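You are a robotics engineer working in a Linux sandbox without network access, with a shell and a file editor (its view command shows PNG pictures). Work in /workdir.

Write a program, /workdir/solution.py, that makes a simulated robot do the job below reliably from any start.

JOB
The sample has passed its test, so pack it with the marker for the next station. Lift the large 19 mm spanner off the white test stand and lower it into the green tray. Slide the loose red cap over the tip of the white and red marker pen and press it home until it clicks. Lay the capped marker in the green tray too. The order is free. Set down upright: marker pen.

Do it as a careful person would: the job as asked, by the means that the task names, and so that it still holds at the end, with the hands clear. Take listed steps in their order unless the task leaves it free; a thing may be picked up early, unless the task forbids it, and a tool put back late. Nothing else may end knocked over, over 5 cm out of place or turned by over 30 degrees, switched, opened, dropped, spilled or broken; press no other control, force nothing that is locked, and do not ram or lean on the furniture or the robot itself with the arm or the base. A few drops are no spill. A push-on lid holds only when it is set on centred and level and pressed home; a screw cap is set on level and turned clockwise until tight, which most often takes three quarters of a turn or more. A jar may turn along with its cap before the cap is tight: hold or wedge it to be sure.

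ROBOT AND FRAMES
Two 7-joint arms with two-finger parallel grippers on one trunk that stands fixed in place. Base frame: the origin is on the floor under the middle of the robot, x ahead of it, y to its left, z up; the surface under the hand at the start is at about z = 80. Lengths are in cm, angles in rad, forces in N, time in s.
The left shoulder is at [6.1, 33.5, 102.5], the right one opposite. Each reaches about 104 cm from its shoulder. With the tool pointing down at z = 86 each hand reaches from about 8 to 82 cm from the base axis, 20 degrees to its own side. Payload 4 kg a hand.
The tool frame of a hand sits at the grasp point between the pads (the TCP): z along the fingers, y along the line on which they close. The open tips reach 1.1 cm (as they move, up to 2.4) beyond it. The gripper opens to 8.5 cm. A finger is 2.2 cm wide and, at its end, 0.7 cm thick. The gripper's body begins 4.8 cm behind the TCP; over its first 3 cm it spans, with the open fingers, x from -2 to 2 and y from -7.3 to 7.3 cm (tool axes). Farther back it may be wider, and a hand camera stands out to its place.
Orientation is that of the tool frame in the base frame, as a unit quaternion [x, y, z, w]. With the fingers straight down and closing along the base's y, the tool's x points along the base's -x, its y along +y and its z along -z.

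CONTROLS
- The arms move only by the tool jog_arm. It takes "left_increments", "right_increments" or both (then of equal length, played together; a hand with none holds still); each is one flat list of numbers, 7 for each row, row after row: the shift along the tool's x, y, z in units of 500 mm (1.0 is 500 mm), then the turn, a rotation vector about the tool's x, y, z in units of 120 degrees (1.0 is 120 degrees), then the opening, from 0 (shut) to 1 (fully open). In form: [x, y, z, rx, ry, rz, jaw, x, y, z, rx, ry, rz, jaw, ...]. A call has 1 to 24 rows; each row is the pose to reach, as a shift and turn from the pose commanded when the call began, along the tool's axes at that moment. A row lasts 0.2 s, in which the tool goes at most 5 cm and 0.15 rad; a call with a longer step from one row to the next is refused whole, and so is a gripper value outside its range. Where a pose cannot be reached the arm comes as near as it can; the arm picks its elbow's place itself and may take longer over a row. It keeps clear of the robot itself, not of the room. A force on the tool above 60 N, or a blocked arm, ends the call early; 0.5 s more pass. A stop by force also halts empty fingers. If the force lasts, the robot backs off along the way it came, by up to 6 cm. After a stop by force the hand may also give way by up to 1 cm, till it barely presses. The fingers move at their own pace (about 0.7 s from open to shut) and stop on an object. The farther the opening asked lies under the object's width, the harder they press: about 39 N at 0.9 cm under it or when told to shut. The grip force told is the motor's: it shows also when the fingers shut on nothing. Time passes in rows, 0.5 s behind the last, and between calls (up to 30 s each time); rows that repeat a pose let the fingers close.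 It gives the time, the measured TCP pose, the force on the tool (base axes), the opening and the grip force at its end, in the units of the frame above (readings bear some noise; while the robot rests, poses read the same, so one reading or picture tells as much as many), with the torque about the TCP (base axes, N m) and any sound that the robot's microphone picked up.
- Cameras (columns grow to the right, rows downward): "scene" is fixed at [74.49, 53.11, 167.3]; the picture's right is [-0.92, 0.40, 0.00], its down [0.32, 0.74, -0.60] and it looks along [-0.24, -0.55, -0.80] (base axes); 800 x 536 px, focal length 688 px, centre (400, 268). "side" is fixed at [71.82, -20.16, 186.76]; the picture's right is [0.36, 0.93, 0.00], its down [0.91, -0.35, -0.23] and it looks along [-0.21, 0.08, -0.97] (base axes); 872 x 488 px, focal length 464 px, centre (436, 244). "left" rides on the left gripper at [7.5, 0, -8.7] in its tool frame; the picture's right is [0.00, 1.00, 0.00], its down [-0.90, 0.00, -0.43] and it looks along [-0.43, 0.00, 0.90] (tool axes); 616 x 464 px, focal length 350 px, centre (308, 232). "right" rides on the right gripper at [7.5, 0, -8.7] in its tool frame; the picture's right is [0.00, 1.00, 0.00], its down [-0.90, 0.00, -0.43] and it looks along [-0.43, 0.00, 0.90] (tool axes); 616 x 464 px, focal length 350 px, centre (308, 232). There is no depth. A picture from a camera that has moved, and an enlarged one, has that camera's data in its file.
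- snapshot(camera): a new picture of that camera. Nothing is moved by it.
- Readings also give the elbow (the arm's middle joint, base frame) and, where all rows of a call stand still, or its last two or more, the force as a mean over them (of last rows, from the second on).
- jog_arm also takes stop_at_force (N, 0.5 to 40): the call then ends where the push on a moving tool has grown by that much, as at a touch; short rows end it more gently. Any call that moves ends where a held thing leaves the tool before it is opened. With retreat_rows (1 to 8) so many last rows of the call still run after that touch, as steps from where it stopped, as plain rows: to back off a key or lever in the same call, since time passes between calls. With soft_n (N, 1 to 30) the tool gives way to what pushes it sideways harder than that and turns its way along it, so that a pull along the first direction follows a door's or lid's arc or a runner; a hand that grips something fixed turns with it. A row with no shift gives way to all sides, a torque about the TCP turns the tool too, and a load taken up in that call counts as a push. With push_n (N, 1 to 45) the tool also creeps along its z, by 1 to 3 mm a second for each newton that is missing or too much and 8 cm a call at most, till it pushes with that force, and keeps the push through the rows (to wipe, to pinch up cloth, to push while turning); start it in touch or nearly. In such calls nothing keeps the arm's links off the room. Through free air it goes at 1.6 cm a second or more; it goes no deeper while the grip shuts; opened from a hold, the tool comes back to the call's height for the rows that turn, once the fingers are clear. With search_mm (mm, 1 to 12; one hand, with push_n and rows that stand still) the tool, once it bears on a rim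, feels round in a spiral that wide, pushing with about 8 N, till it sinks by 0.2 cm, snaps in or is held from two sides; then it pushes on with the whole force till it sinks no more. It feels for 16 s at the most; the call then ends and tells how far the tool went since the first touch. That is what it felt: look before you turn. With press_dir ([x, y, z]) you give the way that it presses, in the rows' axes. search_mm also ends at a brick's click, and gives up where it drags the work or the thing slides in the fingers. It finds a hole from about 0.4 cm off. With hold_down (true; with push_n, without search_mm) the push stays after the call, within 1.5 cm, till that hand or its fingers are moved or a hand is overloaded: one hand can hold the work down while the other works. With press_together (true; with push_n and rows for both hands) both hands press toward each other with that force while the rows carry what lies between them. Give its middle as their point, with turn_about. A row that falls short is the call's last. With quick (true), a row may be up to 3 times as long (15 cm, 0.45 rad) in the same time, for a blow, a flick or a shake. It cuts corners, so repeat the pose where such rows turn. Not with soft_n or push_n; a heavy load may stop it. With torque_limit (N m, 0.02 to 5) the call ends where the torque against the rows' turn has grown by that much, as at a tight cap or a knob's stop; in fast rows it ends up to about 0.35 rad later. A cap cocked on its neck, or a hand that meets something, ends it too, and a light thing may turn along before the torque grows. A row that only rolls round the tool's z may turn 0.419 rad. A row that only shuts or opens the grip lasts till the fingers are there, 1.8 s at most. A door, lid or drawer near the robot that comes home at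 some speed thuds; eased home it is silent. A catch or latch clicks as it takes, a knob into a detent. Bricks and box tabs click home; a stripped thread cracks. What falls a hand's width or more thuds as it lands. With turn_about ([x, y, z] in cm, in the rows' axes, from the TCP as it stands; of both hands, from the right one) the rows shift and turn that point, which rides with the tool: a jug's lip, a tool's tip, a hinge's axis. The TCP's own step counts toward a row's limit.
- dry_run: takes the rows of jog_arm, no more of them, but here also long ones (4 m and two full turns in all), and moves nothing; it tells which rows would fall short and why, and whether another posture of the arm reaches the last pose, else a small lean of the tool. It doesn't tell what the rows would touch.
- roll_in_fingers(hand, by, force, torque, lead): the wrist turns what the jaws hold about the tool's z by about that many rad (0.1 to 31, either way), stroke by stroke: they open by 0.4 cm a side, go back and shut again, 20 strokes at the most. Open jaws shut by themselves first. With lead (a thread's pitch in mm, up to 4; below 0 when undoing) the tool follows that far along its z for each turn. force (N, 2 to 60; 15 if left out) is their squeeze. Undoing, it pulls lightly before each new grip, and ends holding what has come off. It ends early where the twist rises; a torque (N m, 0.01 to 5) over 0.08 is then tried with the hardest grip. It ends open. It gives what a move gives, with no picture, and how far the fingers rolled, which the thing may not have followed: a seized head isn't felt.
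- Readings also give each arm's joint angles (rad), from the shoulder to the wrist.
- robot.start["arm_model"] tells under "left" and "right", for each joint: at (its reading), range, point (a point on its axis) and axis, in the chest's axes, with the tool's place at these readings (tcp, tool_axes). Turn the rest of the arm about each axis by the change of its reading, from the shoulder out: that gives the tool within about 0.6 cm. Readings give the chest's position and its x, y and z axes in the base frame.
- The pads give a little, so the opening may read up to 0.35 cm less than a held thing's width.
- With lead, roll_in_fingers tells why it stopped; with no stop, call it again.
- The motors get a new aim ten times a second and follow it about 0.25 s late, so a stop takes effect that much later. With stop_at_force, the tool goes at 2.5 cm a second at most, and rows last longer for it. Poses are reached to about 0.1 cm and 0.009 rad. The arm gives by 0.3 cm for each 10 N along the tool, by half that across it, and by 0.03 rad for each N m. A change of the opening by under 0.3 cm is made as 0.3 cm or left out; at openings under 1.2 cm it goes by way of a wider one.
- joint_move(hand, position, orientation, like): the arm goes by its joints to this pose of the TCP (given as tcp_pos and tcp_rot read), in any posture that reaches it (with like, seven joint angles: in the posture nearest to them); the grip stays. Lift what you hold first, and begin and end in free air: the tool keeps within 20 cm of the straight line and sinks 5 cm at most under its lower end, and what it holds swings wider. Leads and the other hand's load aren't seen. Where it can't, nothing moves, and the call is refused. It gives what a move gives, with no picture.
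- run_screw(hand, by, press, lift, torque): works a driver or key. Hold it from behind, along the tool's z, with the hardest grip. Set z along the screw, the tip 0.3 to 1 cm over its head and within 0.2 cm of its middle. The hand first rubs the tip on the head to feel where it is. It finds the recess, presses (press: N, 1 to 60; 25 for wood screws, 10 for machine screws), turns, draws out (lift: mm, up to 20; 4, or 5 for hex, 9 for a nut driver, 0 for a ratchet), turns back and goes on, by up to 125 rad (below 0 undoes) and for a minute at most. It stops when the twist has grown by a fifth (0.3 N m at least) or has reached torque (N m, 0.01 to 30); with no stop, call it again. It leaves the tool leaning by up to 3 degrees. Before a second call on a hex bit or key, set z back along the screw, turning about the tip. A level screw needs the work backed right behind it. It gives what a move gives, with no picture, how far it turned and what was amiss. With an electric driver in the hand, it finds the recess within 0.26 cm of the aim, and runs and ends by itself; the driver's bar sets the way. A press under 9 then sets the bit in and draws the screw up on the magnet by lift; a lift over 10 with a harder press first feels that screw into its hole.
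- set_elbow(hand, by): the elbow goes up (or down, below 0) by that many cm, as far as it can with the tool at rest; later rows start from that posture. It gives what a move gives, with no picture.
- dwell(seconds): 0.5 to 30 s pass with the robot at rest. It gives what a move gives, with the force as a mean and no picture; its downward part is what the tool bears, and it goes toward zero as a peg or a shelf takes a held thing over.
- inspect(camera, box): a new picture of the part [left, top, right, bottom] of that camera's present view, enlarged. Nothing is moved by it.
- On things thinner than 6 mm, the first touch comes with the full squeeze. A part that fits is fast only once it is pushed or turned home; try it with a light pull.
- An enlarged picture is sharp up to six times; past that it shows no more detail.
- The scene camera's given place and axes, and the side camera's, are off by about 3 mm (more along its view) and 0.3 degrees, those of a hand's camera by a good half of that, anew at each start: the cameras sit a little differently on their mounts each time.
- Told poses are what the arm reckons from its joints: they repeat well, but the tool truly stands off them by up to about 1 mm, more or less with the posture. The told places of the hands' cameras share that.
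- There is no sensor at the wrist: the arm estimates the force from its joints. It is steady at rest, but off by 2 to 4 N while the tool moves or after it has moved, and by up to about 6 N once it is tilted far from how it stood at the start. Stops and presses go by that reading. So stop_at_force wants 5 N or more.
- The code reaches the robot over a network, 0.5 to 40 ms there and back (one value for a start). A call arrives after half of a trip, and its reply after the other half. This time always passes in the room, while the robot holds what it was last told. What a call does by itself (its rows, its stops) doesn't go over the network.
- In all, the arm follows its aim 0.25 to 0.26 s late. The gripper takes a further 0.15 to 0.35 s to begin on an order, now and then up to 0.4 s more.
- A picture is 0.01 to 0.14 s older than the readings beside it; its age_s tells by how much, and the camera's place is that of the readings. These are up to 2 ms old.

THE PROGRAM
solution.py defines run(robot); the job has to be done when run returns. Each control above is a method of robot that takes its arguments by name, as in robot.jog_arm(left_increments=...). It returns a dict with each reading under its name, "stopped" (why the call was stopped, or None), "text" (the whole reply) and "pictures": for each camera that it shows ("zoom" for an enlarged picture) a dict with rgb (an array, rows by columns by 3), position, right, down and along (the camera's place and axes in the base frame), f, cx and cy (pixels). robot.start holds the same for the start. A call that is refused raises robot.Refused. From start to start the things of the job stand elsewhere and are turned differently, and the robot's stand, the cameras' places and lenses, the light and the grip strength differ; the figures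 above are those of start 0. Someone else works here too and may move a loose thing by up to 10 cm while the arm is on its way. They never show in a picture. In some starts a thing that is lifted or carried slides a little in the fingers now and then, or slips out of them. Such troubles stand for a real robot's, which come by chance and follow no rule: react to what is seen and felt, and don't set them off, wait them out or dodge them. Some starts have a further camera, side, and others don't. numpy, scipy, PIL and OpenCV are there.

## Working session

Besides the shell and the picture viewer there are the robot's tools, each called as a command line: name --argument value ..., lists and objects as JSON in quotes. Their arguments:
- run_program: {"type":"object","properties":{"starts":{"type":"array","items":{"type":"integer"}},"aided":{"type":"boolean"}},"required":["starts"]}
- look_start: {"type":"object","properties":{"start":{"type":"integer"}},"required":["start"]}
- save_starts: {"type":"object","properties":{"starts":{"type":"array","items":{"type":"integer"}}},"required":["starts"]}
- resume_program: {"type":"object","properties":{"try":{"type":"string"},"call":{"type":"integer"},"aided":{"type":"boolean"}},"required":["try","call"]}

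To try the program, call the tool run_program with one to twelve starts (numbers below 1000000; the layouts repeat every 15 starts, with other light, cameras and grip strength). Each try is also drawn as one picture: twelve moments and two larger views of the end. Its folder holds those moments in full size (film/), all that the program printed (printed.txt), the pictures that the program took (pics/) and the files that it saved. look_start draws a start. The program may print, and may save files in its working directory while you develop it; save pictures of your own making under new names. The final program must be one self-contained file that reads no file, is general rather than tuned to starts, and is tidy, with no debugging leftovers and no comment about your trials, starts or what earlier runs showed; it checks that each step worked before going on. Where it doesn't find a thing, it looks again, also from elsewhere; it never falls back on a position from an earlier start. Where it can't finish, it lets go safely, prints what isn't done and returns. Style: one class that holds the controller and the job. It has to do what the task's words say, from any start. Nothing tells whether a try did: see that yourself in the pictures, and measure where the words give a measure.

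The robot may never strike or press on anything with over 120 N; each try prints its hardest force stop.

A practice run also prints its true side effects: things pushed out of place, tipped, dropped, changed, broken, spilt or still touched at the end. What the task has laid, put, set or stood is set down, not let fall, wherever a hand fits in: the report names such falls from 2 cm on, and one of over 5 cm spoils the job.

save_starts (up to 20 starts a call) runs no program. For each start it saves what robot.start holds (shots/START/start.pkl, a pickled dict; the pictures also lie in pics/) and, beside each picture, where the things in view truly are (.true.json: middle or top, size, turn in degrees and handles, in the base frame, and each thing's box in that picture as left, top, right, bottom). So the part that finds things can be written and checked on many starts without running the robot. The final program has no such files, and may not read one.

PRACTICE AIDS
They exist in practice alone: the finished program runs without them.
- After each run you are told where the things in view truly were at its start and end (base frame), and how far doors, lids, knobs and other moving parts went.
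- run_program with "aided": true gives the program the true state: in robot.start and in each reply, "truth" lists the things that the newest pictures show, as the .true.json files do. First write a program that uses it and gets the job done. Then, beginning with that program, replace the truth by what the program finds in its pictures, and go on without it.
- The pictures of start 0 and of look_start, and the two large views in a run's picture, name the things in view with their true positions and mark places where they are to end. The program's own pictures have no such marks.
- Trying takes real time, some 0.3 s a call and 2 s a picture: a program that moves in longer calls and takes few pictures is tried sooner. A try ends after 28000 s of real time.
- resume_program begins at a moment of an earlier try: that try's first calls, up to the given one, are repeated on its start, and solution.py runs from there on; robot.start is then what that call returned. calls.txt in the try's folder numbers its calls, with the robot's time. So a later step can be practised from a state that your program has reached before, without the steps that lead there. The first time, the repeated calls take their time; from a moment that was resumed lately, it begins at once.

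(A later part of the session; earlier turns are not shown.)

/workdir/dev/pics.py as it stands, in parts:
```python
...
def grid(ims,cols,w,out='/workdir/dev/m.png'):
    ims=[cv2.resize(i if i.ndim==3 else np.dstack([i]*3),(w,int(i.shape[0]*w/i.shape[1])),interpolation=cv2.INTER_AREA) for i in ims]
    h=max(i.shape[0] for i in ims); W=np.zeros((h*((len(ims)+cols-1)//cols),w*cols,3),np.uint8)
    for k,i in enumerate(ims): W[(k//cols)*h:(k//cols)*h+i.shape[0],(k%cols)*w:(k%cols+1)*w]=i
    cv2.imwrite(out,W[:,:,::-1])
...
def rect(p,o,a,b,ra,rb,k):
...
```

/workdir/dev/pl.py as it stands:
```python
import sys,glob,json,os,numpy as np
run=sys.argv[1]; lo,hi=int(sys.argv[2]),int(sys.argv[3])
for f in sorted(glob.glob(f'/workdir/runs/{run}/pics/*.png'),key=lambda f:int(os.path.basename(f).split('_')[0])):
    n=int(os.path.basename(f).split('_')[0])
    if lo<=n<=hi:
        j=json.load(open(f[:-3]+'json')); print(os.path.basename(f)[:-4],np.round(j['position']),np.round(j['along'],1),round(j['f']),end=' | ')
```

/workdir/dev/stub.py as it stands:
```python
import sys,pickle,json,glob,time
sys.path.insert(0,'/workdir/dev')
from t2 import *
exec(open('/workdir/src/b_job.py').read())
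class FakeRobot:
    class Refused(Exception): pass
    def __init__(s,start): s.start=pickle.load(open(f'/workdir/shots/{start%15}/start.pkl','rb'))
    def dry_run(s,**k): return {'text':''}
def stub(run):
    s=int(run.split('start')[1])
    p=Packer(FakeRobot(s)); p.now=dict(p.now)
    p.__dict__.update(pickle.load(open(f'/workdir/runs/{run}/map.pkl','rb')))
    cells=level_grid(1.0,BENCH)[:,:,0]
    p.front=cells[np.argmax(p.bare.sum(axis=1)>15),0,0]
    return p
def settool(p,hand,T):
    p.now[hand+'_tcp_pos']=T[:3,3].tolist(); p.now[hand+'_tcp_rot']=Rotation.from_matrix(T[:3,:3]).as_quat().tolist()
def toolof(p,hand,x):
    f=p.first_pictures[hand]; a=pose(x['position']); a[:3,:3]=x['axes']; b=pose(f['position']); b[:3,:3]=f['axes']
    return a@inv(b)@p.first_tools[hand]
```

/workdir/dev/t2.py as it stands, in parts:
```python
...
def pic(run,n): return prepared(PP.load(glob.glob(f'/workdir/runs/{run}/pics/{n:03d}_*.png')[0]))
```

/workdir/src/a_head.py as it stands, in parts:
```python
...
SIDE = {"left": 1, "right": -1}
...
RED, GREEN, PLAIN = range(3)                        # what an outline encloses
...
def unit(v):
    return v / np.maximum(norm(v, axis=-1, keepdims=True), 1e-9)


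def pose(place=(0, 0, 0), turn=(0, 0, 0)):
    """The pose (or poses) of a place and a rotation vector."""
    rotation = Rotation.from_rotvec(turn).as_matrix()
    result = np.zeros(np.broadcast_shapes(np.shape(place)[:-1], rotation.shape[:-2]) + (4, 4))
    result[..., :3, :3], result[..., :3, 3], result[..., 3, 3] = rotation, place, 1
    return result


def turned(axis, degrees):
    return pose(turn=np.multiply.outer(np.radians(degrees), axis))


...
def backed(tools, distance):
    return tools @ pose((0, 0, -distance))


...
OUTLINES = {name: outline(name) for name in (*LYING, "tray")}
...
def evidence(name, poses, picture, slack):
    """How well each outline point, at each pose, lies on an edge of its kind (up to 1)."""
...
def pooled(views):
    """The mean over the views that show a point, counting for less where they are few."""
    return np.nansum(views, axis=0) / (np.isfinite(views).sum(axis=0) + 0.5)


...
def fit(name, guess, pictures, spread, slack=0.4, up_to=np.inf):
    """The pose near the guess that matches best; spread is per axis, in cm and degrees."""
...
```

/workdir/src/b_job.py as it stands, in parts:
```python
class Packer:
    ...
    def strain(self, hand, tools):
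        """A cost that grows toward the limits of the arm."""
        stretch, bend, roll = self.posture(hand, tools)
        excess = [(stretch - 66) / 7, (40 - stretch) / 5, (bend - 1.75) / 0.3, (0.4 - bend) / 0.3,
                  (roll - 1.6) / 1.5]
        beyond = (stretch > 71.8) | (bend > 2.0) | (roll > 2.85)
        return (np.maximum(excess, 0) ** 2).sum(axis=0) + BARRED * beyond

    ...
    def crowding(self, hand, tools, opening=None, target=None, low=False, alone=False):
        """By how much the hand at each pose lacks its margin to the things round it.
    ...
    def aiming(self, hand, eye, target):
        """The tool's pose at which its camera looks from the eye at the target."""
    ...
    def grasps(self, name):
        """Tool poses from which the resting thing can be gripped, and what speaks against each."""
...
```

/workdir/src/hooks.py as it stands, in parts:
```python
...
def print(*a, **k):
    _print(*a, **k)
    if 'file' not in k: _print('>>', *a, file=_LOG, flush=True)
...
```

View /workdir/dev/m.png

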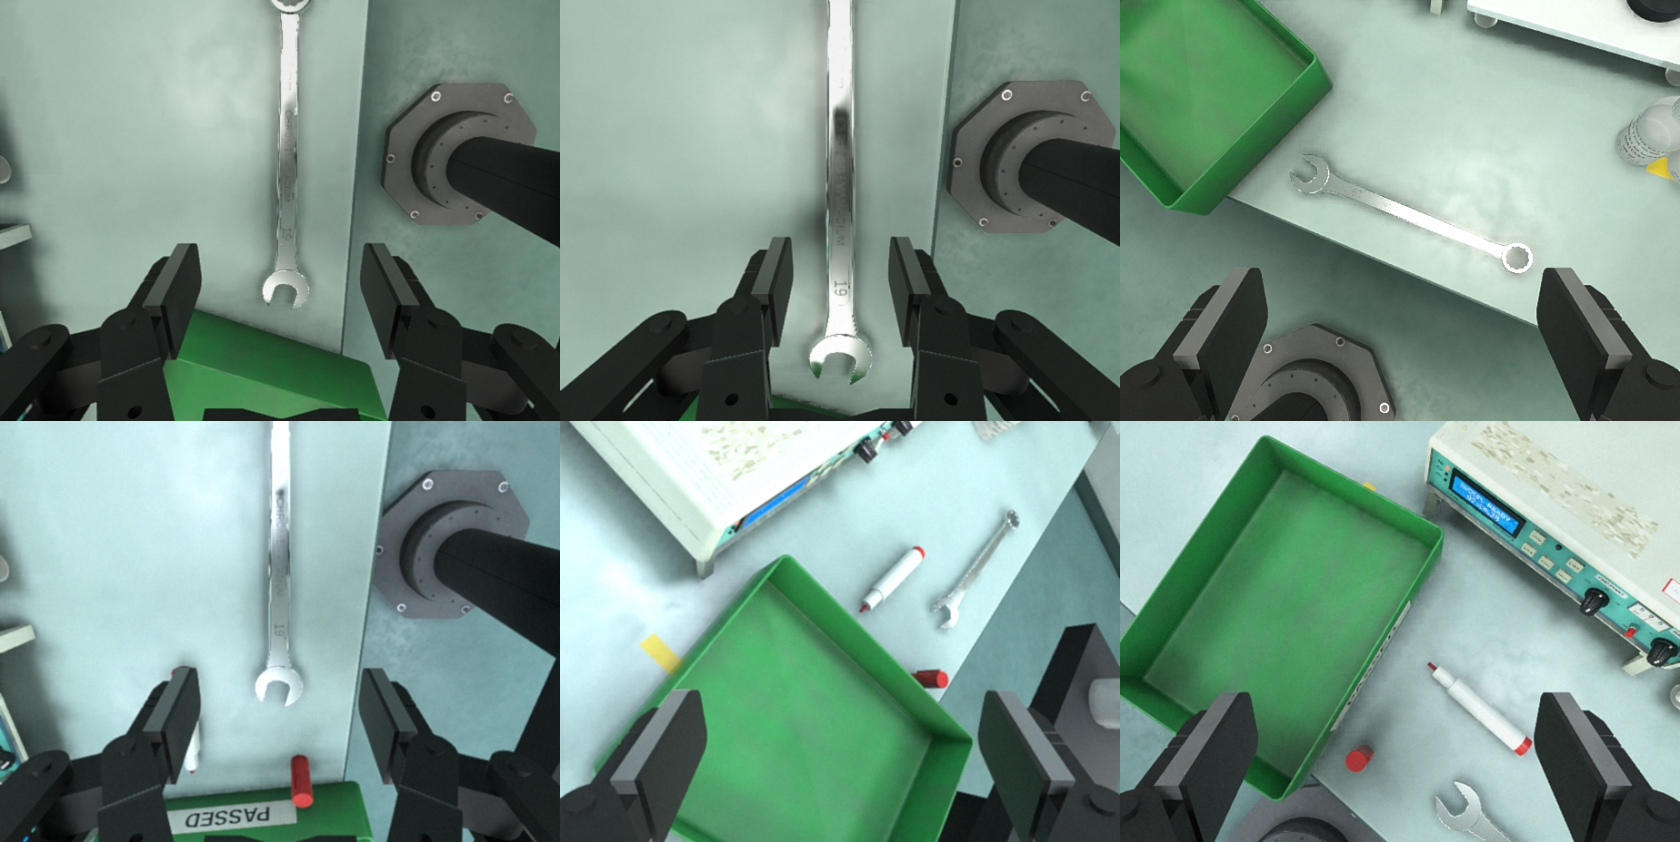

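```bash
cd /workdir; grep -n -A8 '^#145 ' runs/014_start0/log.txt | cut -c1-260; grep -A14 '^#225 ' runs/014_start0/log.txt | cut -c1-200;  grep -A26 '^#334 330s pick left spanner False  cpu 9' runs/014_start0/log.txt | tail -1; grep -B1 -A32 -m1 '^#3[4-9][0-9] .*search cap' runs/014_start0/log.txt | cut -c1-220
```

```text
70:#145 162s look_in_hand right True grip (-0.14 0.00 1.71 h0.0 e6.9) at (57.22 -7.28 84.13 h119.7 e18.7) [0.36, 0.36, 0.36] true ([57.2, -7.2, 84.2], 21.0, 70, 145) cpu 0.3
71-   #146 dry left hand would fall short: (row 7: joint 5, 7 at its end (1 is at the shoulder); short by 0.5 cm and 0.052 rad; another posture o
72-   #147 dry left hand would fall short: (row 8: joint 5, 7 at its end (1 is at the shoulder); short by 1.2 cm and 0.087 rad; another posture o
73-   #148 dry left hand would fall short: (row 7: joint 5, 7 at its end (1 is at the shoulder); short by 0.9 cm and 0.087 rad; another posture o
74-   #149 dry left hand would fall short: (row 7: joint 5, 7 at its end (1 is at the shoulder); short by 0.9 cm and 0.07 rad; another posture of
75->> Setback: the left hand has no free way.
76-#149 162s meeting (61.00 -7.82 83.97 h90.0 e20.0) right z [-0.26  0.44 -0.86] left z [ 0.25 -0.89 -0.39] cpu 0.6
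77-#152 166s look_in_hand right True grip (-0.18 0.00 1.73 h-0.0 e6.9) at (61.03 -7.79 83.96 h89.9 e19.6) [0.35, 0.35, 0.35] true ([61.0, -7.7, 84.1], 1.0, 69, 152) cpu 0.2
78-   #153 dry left hand would fall short: (row 3: joint 5, 7 at its end (1 is at the shoulder); short by 0.1 cm and 0.105 rad; another posture o
#225 244s search spanner (61.98 -4.23 81.54 h-53.4 e-7.4) [0.23, 0.31, 0.19, 0.15] n2 true ([61.7, -4.4, 81.8], -53.0, 9, 225) cpu 2.6
   #228 dry left hand would fall short: (row 7: joint 5, 7 at its end (1 is at the shoulder); short by 3.3 cm and 0.07 rad; another posture of
   #229 dry left hand would fall short: (row 7: joint 5, 7 at its end (1 is at the shoulder); short by 3.3 cm and 0.07 rad; another posture of
   #230 dry left hand would fall short: (row 6: joint 5, 7 at its end (1 is at the shoulder); short by 1.2 cm and 0.017 rad; another posture o
   #231 dry left hand would fall short: (row 4: joint 5, 7 at its end (1 is at the shoulder); short by 2.3 cm and 0.052 rad; another posture o
   #232 dry left hand would fall short: (row 6: joint 5, 7 at its end (1 is at the shoulder); short by 1.2 cm and 0.017 rad; another posture o
   #233 dry left hand would fall short: (row 6: joint 5, 7 at its end (1 is at the shoulder); short by 1.2 cm and 0.017 rad; another posture o
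   #234 dry left hand would fall short: (row 6: joint 5, 7 at its end (1 is at the shoulder); short by 1.2 cm and 0.017 rad; another posture o
   #235 dry left hand would fall short: (row 6: joint 5, 7 at its end (1 is at the shoulder); short by 2.2 cm and 0.052 rad; another posture o
   #236 dry left hand would fall short: (row 7: joint 5, 7 at its end (1 is at the shoulder); short by 3.3 cm and 0.07 rad; another posture of
   #237 dry left hand would fall short: (row 6: joint 5, 7 at its end (1 is at the shoulder); short by 1.2 cm and 0.017 rad; another posture o
   #238 dry left hand would fall short: (row 6: joint 5, 7 at its end (1 is at the shoulder); short by 1.2 cm and 0.017 rad; another posture o
   #239 dry left hand would fall short: (row 4: joint 5, 7 at its end (1 is at the shoulder); short by 2.4 cm and 0.052 rad; another posture o
   #240 dry left hand would fall short: (row 9: joint 5, 7 at its end (1 is at the shoulder); short by 3.2 cm and 0.07 rad; another posture of
   #241 dry left hand would fall short: (row 8: joint 5, 7 at its end (1 is at the shoulder); short by 1.3 cm and 0.017 rad; another posture o
   #345 dry left hand would fall short: (row 3: joint 5, 7 at its end (1 is at the shoulder); short by 1.1 cm and 0.035 rad; another posture o
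   #354 dry left hand would fall short: (row 5: joint 5, 7 at its end (1 is at the shoulder); short by 2.3 cm and 0.07 rad; another posture of
#357 342s search cap (49.98 5.28 82.20 h30.0 e90.0) [0.55, 0.55, 0.28, 0.28] n1 true ([50.0, 5.1, 82.2], 47.0, 0, 357) cpu 0.2
#359 344s search cap (49.94 5.28 82.20 h30.0 e90.0) [0.56, 0.4, 0.4, 0.56] n1 true ([50.0, 5.1, 82.2], 47.0, 0, 359) cpu 0.2
#359 344s close_in left cap tool (50.08 5.04 84.16 h-60.0 e-15.0) z [-0.13  0.22 -0.97] in thing [ 1.96 -0.28  0.  ] crowd 0.00 cpu 0.6
   #361 jog left ['stop_at_force'] [49.97, 5.06, 84.12] F [1.3, 0.1, 0.5] w 4.0 
#364 350s pick left cap True grip (0.18 0.00 2.03 h-180.0 e-74.9) w 1.77 cpu 0.7
#366 354s pick right marker False  cpu 0.3
   #373 jog left ['stop_at_force'] [52.16, 2.66, 85.67] F [0.8, 1.5, 0.4] w 1.77 
   #374 jog left ['stop_at_force'] [52.22, 2.66, 84.21] F [1.0, 1.7, 0.8] w 1.77 stopped in row 14 (left hand): touch
   #375 jog left ['stop_at_force'] [52.21, 2.66, 84.21] F [0.9, 1.8, 0.4] w 1.77 stopped in row 4 (left hand): touch
#377 370s put left tray=False True marker(60.00 -1.00 80.90 h90.0 e0.0) tray(55.70 20.34 80.00 h8.1 e0.0) spanner(73.27 7.55 84.03 h95.4 e1.7) cap(52.00 3.00 82.20 h120.0 e90.0) cpu 0.8
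#377 370s pick left marker False  cpu 1.0
>> Setback: the marker is out of reach.
#380 371s search cap (52.22 3.03 82.20 h120.0 e90.0) [0.55, 0.55, 0.24, 0.24] n1 true ([52.2, 2.9, 82.2], 46.0, 0, 380) cpu 0.2
#382 374s search cap (52.18 3.04 82.20 h120.0 e90.0) [0.57, 0.44, 0.44, 0.57] n1 true ([52.2, 2.9, 82.2], 46.0, 0, 382) cpu 0.3
#382 374s close_in left cap tool (52.25 2.76 84.16 h-75.0 e-15.0) z [-0.07  0.25 -0.97] in thing [1.96 0.07 0.28] crowd 0.00 cpu 0.5
   #384 jog left ['stop_at_force'] [52.14, 2.83, 84.07] F [0.1, 0.1, 0.6] w 3.97 
#387 381s pick left cap True grip (0.16 0.00 2.04 h-180.0 e-74.9) w 1.8 cpu 0.7
#389 384s pick right marker False  cpu 0.3
   #396 jog left ['stop_at_force'] [52.02, 2.64, 85.74] F [0.0, 1.1, 0.9] w 1.8 
   #397 jog left ['stop_at_force'] [52.08, 2.64, 84.2] F [0.5, 0.5, 1.4] w 1.8 stopped in row 15 (left hand): touch
   #398 jog left ['stop_at_force'] [52.09, 2.61, 84.2] F [0.4, 0.4, 0.9] w 1.8 stopped in row 5 (left hand): touch
#400 400s put left tray=False True marker(60.00 -1.00 80.90 h90.0 e0.0) tray(55.70 20.34 80.00 h8.1 e0.0) spanner(73.27 7.55 84.03 h95.4 e1.7) cap(52.00 3.00 82.20 h105.0 e90.0) cpu 0.7
#400 400s pick left marker False  cpu 0.9
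>> Setback: the marker is out of reach.
#403 401s search cap (52.13 3.04 82.20 h105.0 e90.0) [0.55, 0.55, 0.25, 0.25] n1 true ([52.1, 2.9, 82.2], 47.0, 0, 403) cpu 0.2
#405 403s search cap (52.11 2.99 82.20 h105.0 e90.0) [0.57, 0.44, 0.44, 0.57] n1 true ([52.1, 2.9, 82.2], 47.0, 0, 405) cpu 0.3
#405 403s close_in left cap tool (52.18 2.72 84.16 h-75.0 e-15.0) z [-0.07  0.25 -0.97] in thing [1.96 0.   0.28] crowd 0.00 cpu 0.5
   #407 jog left ['stop_at_force'] [52.19, 2.79, 84.12] F [0.2, 0.0, 0.9] w 3.97 
#410 410s pick left cap True grip (0.19 0.00 1.93 h180.0 e-75.2) w 1.8 cpu 0.7
#412 414s pick right marker False  cpu 0.3
   #419 jog left ['stop_at_force'] [52.05, 2.74, 85.58] F [0.2, -0.2, 0.2] w 1.8 
   #420 jog left ['stop_at_force'] [52.09, 2.67, 84.13] F [0.7, -0.5, 1.3] w 1.8 stopped in row 14 (left hand): touch
   #421 jog left ['stop_at_force'] [52.09, 2.67, 84.13] F [0.6, -0.5, 1.1] w 1.8 stopped in row 4 (left hand): touch
```

```bash
cd /workdir/dev; python3 - <<'E'
from stub import *
p=stub('014_start0')
m=p.now['arm_model']
for h in SIDE:
    print(h,{k:np.round(v,2).tolist() for k,v in m[h].items()})
print(p.now['text'][-900:])
p.rests={'marker':pose((60,-1,80.9))@turned(Z,90),'tray':pose((55.7,20.34,80))@turned(Z,8.1),'spanner':pose((73.27,7.55,84.03))@turned(Z,95.4),'cap':pose((52,3,82.2))@turned(Y,-90)}
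settool(p,'right',p.aiming('right',np.array((40,-44,122.)),(60,-28,80)))
tools,costs=p.grasps('marker')
st=p.strain('left',tools); cr=p.crowding('left',tools,4.0,'marker',True)
i=np.argsort(costs+st+2*cr**2)[:5]; print(costs[i],st[i],cr[i], p.crowding('left',backed(tools[i],12),4.0,'marker',True),p.strain('left',backed(tools[i],12)))
E
grep -n '#36[4-7] \|#37[78] ' ../runs/014_start0/log.txt | cut -c1-200; sed -n 362,380p ../runs/014_start0/calls.txt | tr '\n' ';'
```

```text
240:#364 350s pick left cap True grip (0.18 0.00 2.03 h-180.0 e-74.9) w 1.77 cpu 0.7
241:#366 354s pick right marker False  cpu 0.3
245:#377 370s put left tray=False True marker(60.00 -1.00 80.90 h90.0 e0.0) tray(55.70 20.34 80.00 h8.1 e0.0) spanner(73.27 7.55 84.03 h95.4 e1.7) cap(52.00 3.00 82.20 h120.0 e90.0) cpu 0.8
246:#377 370s pick left marker False  cpu 1.0
362 347.7 s jog_arm;363 349.0 s jog_arm;364 350.5 s jog_arm;365 350.5 s dry_run;366 354.4 s jog_arm;367 355.0 s dry_run;368 359.0 s jog_arm;369 359.0 s snapshot;370 359.1 s inspect;371 359.4 s dry_run;372 360.6 s jog_arm;373 362.1 s jog_arm;374 365.4 s jog_arm;375 366.8 s jog_arm;376 367.9 s jog_arm;377 369.6 s jog_arm;378 369.9 s dry_run;379 371.4 s jog_arm;380 371.4 s snapshot;Traceback (most recent call last):
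  File "<stdin>", line 5, in <module>
    return _wrapfunc(a, 'round', decimals=decimals, out=out)
    return _wrapit(obj, method, *args, **kwds)
    result = getattr(arr, method)(*args, **kwds)
numpy._core._exceptions._UFuncOutputCastingError: Cannot cast ufunc 'multiply' output from dtype('float64') to dtype('bool') with casting rule 'same_kind'
```

```bash
cd /workdir/dev; python3 - <<'E'
from stub import *
p=stub('014_start0')
m=p.now['arm_model']
for h in SIDE:
    print(h,m[h])
p.rests={'marker':pose((60,-1,80.9))@turned(Z,90),'tray':pose((55.7,20.34,80))@turned(Z,8.1),'spanner':pose((73.27,7.55,84.03))@turned(Z,95.4),'cap':pose((52,3,82.2))@turned(Y,-90)}
settool(p,'right',p.aiming('right',np.array((40,-44,122.)),(60,-28,80)))
tools,costs=p.grasps('marker')
st=p.strain('left',tools); cr=p.crowding('left',tools,4.0,'marker',True)
i=np.argsort(costs+st+2*cr**2)[:5]; print(costs[i],st[i],cr[i], p.crowding('left',backed(tools[i],12),4.0,'marker',True),p.strain('left',backed(tools[i],12)))
E
```

```text
left {'at': [0.2234, 0.35413, -0.44646, 1.29119, 0.14923, 1.52926, 2.49146], 'range': [[-3.05433, 3.05433], [-2.19911, 2.19911], [-3.05433, 3.05433], [0.03491, 2.53073], [-3.05433, 3.05433], [-2.04204, 2.04204], [-3.05433, 3.05433]], 'point': [[6.0, 33.0, -12.84], [6.12, 33.52, 0.0], [13.38, 32.53, 19.73], [20.11, 30.41, 39.56], [36.29, 17.27, 38.78], [44.69, 10.84, 38.34], [44.67, 10.81, 21.59]], 'axis': [[0.0, 0.0, -1.0], [0.2215, 0.9752, 0.0], [0.3382, -0.0768, 0.9379], [0.5947, 0.7899, -0.1497], [0.7944, -0.606, -0.0418], [0.6065, 0.7951, -0.0012], [-0.001, -0.0008, -1.0]], 'slides': [False, False, False, False, False, False, False], 'tcp': [44.65, 10.8, 7.39], 'tool_axes': [[-1.0, 0.0015, 0.001], [0.0015, 1.0, -0.0008], [-0.001, -0.0008, -1.0]]}
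right {'at': [-0.57805, 0.49742, -1.18473, 1.45194, 0.46077, 1.4947, 2.54434], 'range': [[-3.05433, 3.05433], [-2.19911, 2.19911], [-3.05433, 3.05433], [0.03491, 2.53073], [-3.05433, 3.05433], [-2.04204, 2.04204], [-3.05433, 3.05433]], 'point': [[6.0, -33.0, -12.84], [5.71, -33.45, 0.0], [13.77, -39.47, 18.49], [21.87, -44.47, 37.26], [38.77, -32.31, 35.99], [47.5, -26.36, 35.21], [47.53, -26.35, 18.46]], 'axis': [[0.0, 0.0, 1.0], [0.5464, 0.8376, 0.0], [-0.3996, 0.2607, -0.8788], [-0.4762, 0.7602, 0.442], [-0.8252, -0.56, 0.0742], [-0.5617, 0.8274, -0.0015], [-0.0024, 0.0002, 1.0]], 'slides': [False, False, False, False, False, False, False], 'tcp': [47.56, -26.36, 4.26], 'tool_axes': [[-1.0, 0.0008, -0.0024], [0.0008, 1.0, -0.0002], [0.0024, -0.0002, -1.0]]}
[0.         0.05165289 0.02777778 0.02777778 0.07943067] [0.12674873 0.09237253 0.12360555 0.12990465 0.08923184] [0. 0. 0. 0. 0.] [0. 0. 0. 0. 0.] [0.18795596 0.09601657 0.16843231 0.21026151 0.0928614 ]
```

```bash
cd /workdir/dev; nproc; free -g | head -2; python3 - <<'E'
from t2 import *
ims=[]
for run,n,T in (('014_start6',216,pose((55.5,-14.6,80.5))@turned(Z,89.3)),('014_start6',206,pose((55.5,-14.6,80.5))@turned(Z,89.3)),('014_start6',208,pose((55.5,-14.6,80.5))@turned(Z,89.3))):
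    x=pic(run,n); k=55
    im=PP.rect(x,T[:3,3]+0.2*Z,T[:3,0],-T[:3,1],(-14,14),(-2.6,2.6),k)
    for q in OUTLINES['spanner'][0]: cv2.circle(im,(int((q[0]+14)*k),int((2.6-q[1])*k)),3,(0,0,255),-1)
    ims.append(im)
PP.grid(ims,1,1540)
E
python3 pl.py 014_start6 100 160 | tr '|' '\n' | head -30
```

```text
2
               total        used        free      shared  buff/cache   available
Mem:               3           0           3           0           0           3
108_left [ 50.  13. 110.] [ 0.4  0.6 -0.7] 350 
 109_right [ 61.   1. 115.] [-0.   0.4 -0.9] 350 
 119_right [ 75. -14. 105.] [ 0.3 -0.5 -0.8] 350 
 121_right [ 77. -16. 100.] [ 0.3 -0.5 -0.8] 350 
 131_zoom [ 40.  44. 122.] [ 0.4 -0.3 -0.9] 1076 
 132_zoom [ 77. -25. 119.] [ 0.1 -0.1 -1. ] 440 
 138_right [ 73. -12. 103.] [ 0.4 -0.6 -0.7] 350 
 141_right [ 75. -14.  98.] [ 0.4 -0.5 -0.7] 350 
 150_zoom [ 40.  44. 122.] [ 0.4 -0.3 -0.9] 1076 
 151_zoom [ 78. -25. 119.] [ 0.2 -0.1 -1. ] 441 
 157_right [ 72. -13. 103.] [ 0.5 -0.6 -0.7] 350 
 159_right [ 75. -15.  96.] [ 0.5 -0.6 -0.7] 350 
 
```

View /workdir/dev/m.png

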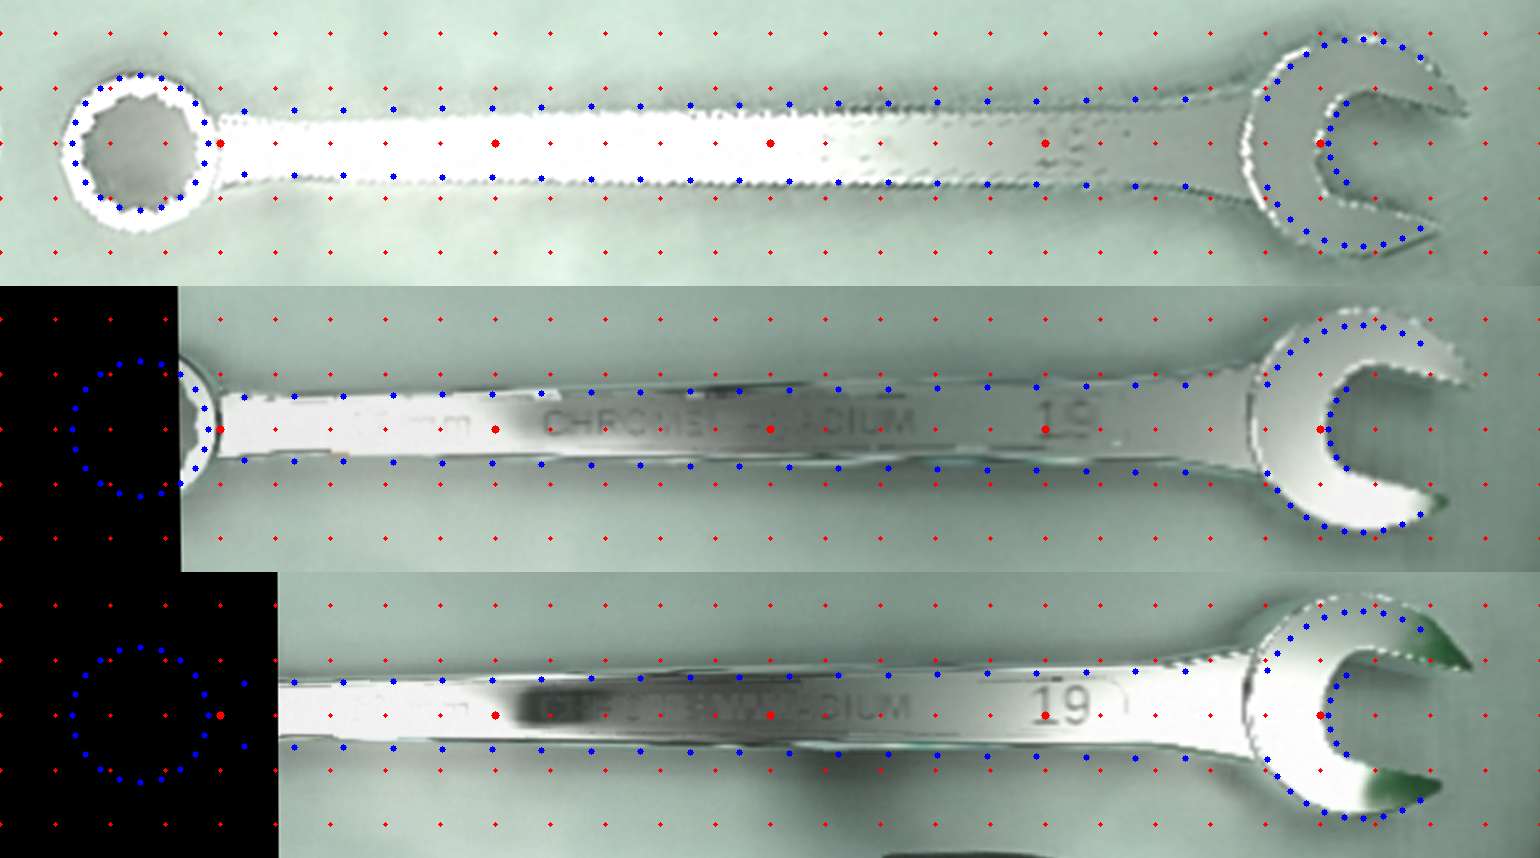

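```bash
cd /workdir/dev; cat > sp_test.py <<'E'
from t2 import *
def tr(x,y,z,h,e=0): return pose((x,y,z))@turned(Z,h)@turned(Y,-e)
S6=tr(83.2,-27.9,85.65,-82.3); S0=tr(78.2,-27.9,85.65,-82.3); B6=tr(55.5,-14.6,80.5,89.3); B0=tr(52,-15.2,80.5,90)
cases=[('014_start6',n,S6) for n in (13,119,121)]+[('014_start6',n,tr(84,-27.7,85.65,-63)) for n in (132,138,141)]+[('014_start6',n,tr(84.3,-27.4,85.65,-65)) for n in (157,159)]+[('014_start6',n,B6) for n in (206,208,215,216)]+[('014_start0',n,B0) for n in (311,357,358)]+[('014_start0',13,S0),('014_start0',16,S0)]
def model(ring=(1.43,1.02),zr=0.5,zs=0.25,zj=0.35,rj=2.0):
    def arc(centre, first, second, start, end, count):
        angles = np.radians(np.linspace(start, end, count + 1))[:, None]
        return centre + first * np.cos(angles) + second * np.sin(angles)
    shaft = np.linspace((-9.5, 0.52, zs), (7, 0.78, zs), 21)
    half = [shaft[:11], shaft[10:], arc(np.array([10.65, 0, zj]), rj * X, rj * Y, 55, 160, 10)]
    rg = [[arc(np.array([-11.45, 0, zr]), r * X, r * Y, a, a + 90, 4) for r in ring] for a in range(45, 360, 90)]
    root = arc(np.array([11.1, 0, zj]), X, Y, 115, 245, 7)
    parts = [(PLAIN, [s]) for s in (*half, *(h * (1, -1, 1) for h in half), root)]+[(PLAIN,s) for s in rg]
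    rows = [((a + b) / 2, unit(b - a), colour, number) for number, (colour, strokes) in enumerate(parts) for stroke in strokes for a, b in zip(stroke, stroke[1:])]
    return [np.array(column) for column in zip(*rows)]
def match(name, poses, pictures, slack=0.1, up_to=np.inf):
    views=[evidence(name, poses, picture, slack) for picture in pictures]
    fits=pooled(views); seen=np.isfinite(views).any(axis=0)
    points,_,_,parts=OUTLINES[name]
    member=(parts[:,None]==np.unique(parts[points[:,0]<up_to]))&(points[:,:1]<up_to)
    member=member/member.sum(axis=0)
    shares=seen@member
    means=fits@member/np.maximum(shares,1e-6)
    score=np.exp((shares*np.log(np.maximum(means,0)+.03)).sum(axis=1)/np.maximum(shares.sum(axis=1),1e-6))-.03
    return score*np.minimum(shares.mean(axis=1)/.6,1)**2
if __name__=='__main__':
  P=[(pic(r,n),T,n) for r,n,T in cases]
  old=OUTLINES['spanner']
  for label,m in (('old',old),('both',model()),('outer',model((1.43,)))):
    OUTLINES['spanner']=m; print(label)
    for x,T,n in P:
        L=fit('spanner',T,[x],(.4,.3,0,0,0,2),.3); F=fit('spanner',T,[x],(.4,.4,.5,0,2,3))
        e=lambda A:'%5.2f %5.2f %5.2f h%5.1f e%5.1f'%(*(inv(T)@A)[:3,3],np.degrees((inv(T)@A)[1,0]),np.degrees((inv(T)@A)[2,0]))
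        print('  %3d'%n,e(L)[:11],e(L)[18:24],'%.2f |'%match('spanner',L[None],[x],.15)[0],e(F),'%.2f'%match('spanner',F[None],[x],.15)[0])
E
python3 sp_test.py
```

```text
old
   13 -0.09 -0.03 h  0.7 0.31 | -0.24 -0.46  0.64 h  2.6 e -3.1 0.33
  119 -0.05  0.02 h  0.3 0.26 | -0.32 -0.29  0.93 h  1.6 e -5.1 0.30
  121 -0.03  0.03 h  0.3 0.25 | -0.04 -0.14  0.54 h  1.5 e -4.5 0.32
  132  0.08  0.01 h  0.5 0.27 |  0.11  0.03 -0.26 h  0.6 e  0.2 0.28
  138  0.10  0.00 h  0.7 0.30 | -0.60 -0.08  0.82 h  0.9 e -3.5 0.34
  141 -0.07 -0.03 h  0.1 0.31 | -0.28 -0.05  0.39 h  0.7 e -2.9 0.38
  157 -0.11  0.02 h  0.2 0.31 | -0.50 -0.21  0.76 h  1.2 e -3.6 0.35
  159 -0.12 -0.05 h  0.3 0.27 | -0.21 -0.08  0.24 h  0.8 e -2.4 0.35
  206  0.27  0.12 h  0.2 0.27 | -0.09  0.14 -1.01 h -0.0 e  6.2 0.33
  208 -0.23  0.13 h -0.1 0.30 | -0.14  0.12 -0.64 h  0.1 e  3.5 0.31
  215 -0.20  0.09 h  0.2 0.24 | -0.29  0.07 -0.05 h  0.2 e -0.4 0.25
  216 -0.19 -0.10 h -0.1 0.27 | -0.25 -0.12 -0.39 h  0.0 e  1.0 0.27
  311 -0.05 -0.16 h -0.6 0.31 | -0.55 -0.15  0.01 h -0.4 e  4.4 0.35
  357  0.02 -0.42 h  0.4 0.24 |  0.11 -0.46  0.07 h  0.5 e -0.1 0.24
  358  0.36 -0.08 h -1.0 0.17 |  0.25  0.01  0.30 h -1.2 e -1.1 0.18
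   13 -0.24 -0.02 h -0.1 0.28 | -0.47 -0.53  0.98 h  1.9 e -3.8 0.29
   16 -0.09  0.15 h -0.3 0.23 | -0.17  0.35 -0.19 h -0.1 e -0.2 0.23
both
   13 -0.06  0.00 h  0.5 0.28 | -0.01 -0.04  0.06 h  1.3 e -1.4 0.29
  119 -0.22 -0.03 h  0.6 0.25 |  0.14  0.06 -0.17 h  0.4 e -0.9 0.28
  121 -0.17  0.03 h  0.5 0.24 |  0.18  0.10 -0.25 h  0.4 e -0.9 0.30
  132  0.29 -0.00 h  0.4 0.26 |  0.36  0.01 -0.06 h  1.0 e -3.6 0.28
  138  0.03  0.05 h  0.3 0.31 |  0.27  0.10 -0.41 h  0.1 e  0.3 0.33
  141 -0.32 -0.03 h  0.6 0.30 |  0.18  0.03 -0.27 h  0.6 e -0.5 0.35
  157  0.08  0.01 h  0.2 0.31 |  0.09  0.06 -0.12 h  0.4 e -0.5 0.33
  159 -0.21 -0.07 h  0.2 0.25 |  0.38  0.16 -0.49 h  0.0 e  0.4 0.32
  206  0.04  0.14 h  0.4 0.33 | -0.11  0.14 -0.41 h  0.3 e  2.8 0.34
  208 -0.21  0.15 h  0.3 0.31 |  0.06  0.15 -0.46 h  0.4 e  1.1 0.31
  215 -0.13 -0.03 h  0.4 0.21 | -0.54 -0.11 -0.31 h  0.1 e -0.7 0.22
  216  0.01 -0.05 h  0.4 0.27 |  0.02 -0.12 -0.31 h  0.0 e -1.3 0.28
  311 -0.03 -0.14 h -0.3 0.36 |  0.00 -0.14 -0.18 h -0.3 e  0.8 0.36
  357  0.12 -0.51 h  0.8 0.21 |  0.11 -0.50 -0.01 h  0.8 e -0.3 0.21
  358  0.79 -0.07 h -0.8 0.21 |  0.64  0.00  0.26 h -1.0 e -1.1 0.21
   13 -0.23 -0.02 h -0.1 0.26 | -0.28 -0.26  0.48 h  1.2 e -2.5 0.26
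   16  0.01  0.07 h  0.0 0.20 |  0.01  0.47 -0.37 h  2.9 e -2.7 0.21
outer
   13 -0.06 -0.02 h  0.6 0.31 |  0.09  0.26 -0.49 h  0.1 e  0.9 0.31
  119  0.11  0.04 h  0.4 0.27 |  0.25  0.14 -0.38 h  0.1 e -0.1 0.31
  121  0.18  0.04 h  0.3 0.25 |  0.19  0.09 -0.25 h  0.4 e -0.9 0.33
  132  0.28  0.00 h  0.3 0.27 |  0.24  0.07 -0.48 h  0.4 e -0.1 0.30
  138  0.03  0.05 h  0.3 0.35 |  0.44  0.11 -0.58 h  0.2 e  0.6 0.36
  141 -0.15 -0.02 h  0.5 0.32 |  0.37  0.12 -0.57 h  0.2 e  0.7 0.39
  157  0.08  0.01 h  0.3 0.34 |  0.08  0.05 -0.11 h  0.4 e -0.5 0.36
  159 -0.17 -0.08 h  0.4 0.29 |  0.38  0.18 -0.51 h  0.0 e  0.5 0.36
  206  0.02  0.13 h  0.4 0.34 | -0.12  0.15 -0.38 h  0.3 e  2.7 0.35
  208 -0.21  0.15 h  0.3 0.31 |  0.06  0.15 -0.46 h  0.4 e  1.1 0.31
  215 -0.11 -0.01 h  0.3 0.22 | -0.81 -0.20 -0.51 h  0.1 e -0.8 0.23
  216  0.00 -0.06 h  0.5 0.28 | -0.04 -0.13 -0.42 h  0.2 e  0.1 0.29
  311 -0.03 -0.14 h -0.3 0.36 |  0.00 -0.14 -0.18 h -0.3 e  0.8 0.36
  357  0.09 -0.50 h  0.5 0.23 | -0.17 -0.35 -0.21 h  0.9 e -0.7 0.24
  358  0.79 -0.07 h -0.8 0.21 |  0.64  0.00  0.26 h -1.0 e -1.1 0.21
   13 -0.20 -0.04 h  0.1 0.29 | -0.19  0.00 -0.09 h  0.2 e -0.2 0.29
   16 -0.20 -0.09 h  0.6 0.19 | -0.02 -0.20  0.22 h  2.1 e -1.9 0.21
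```

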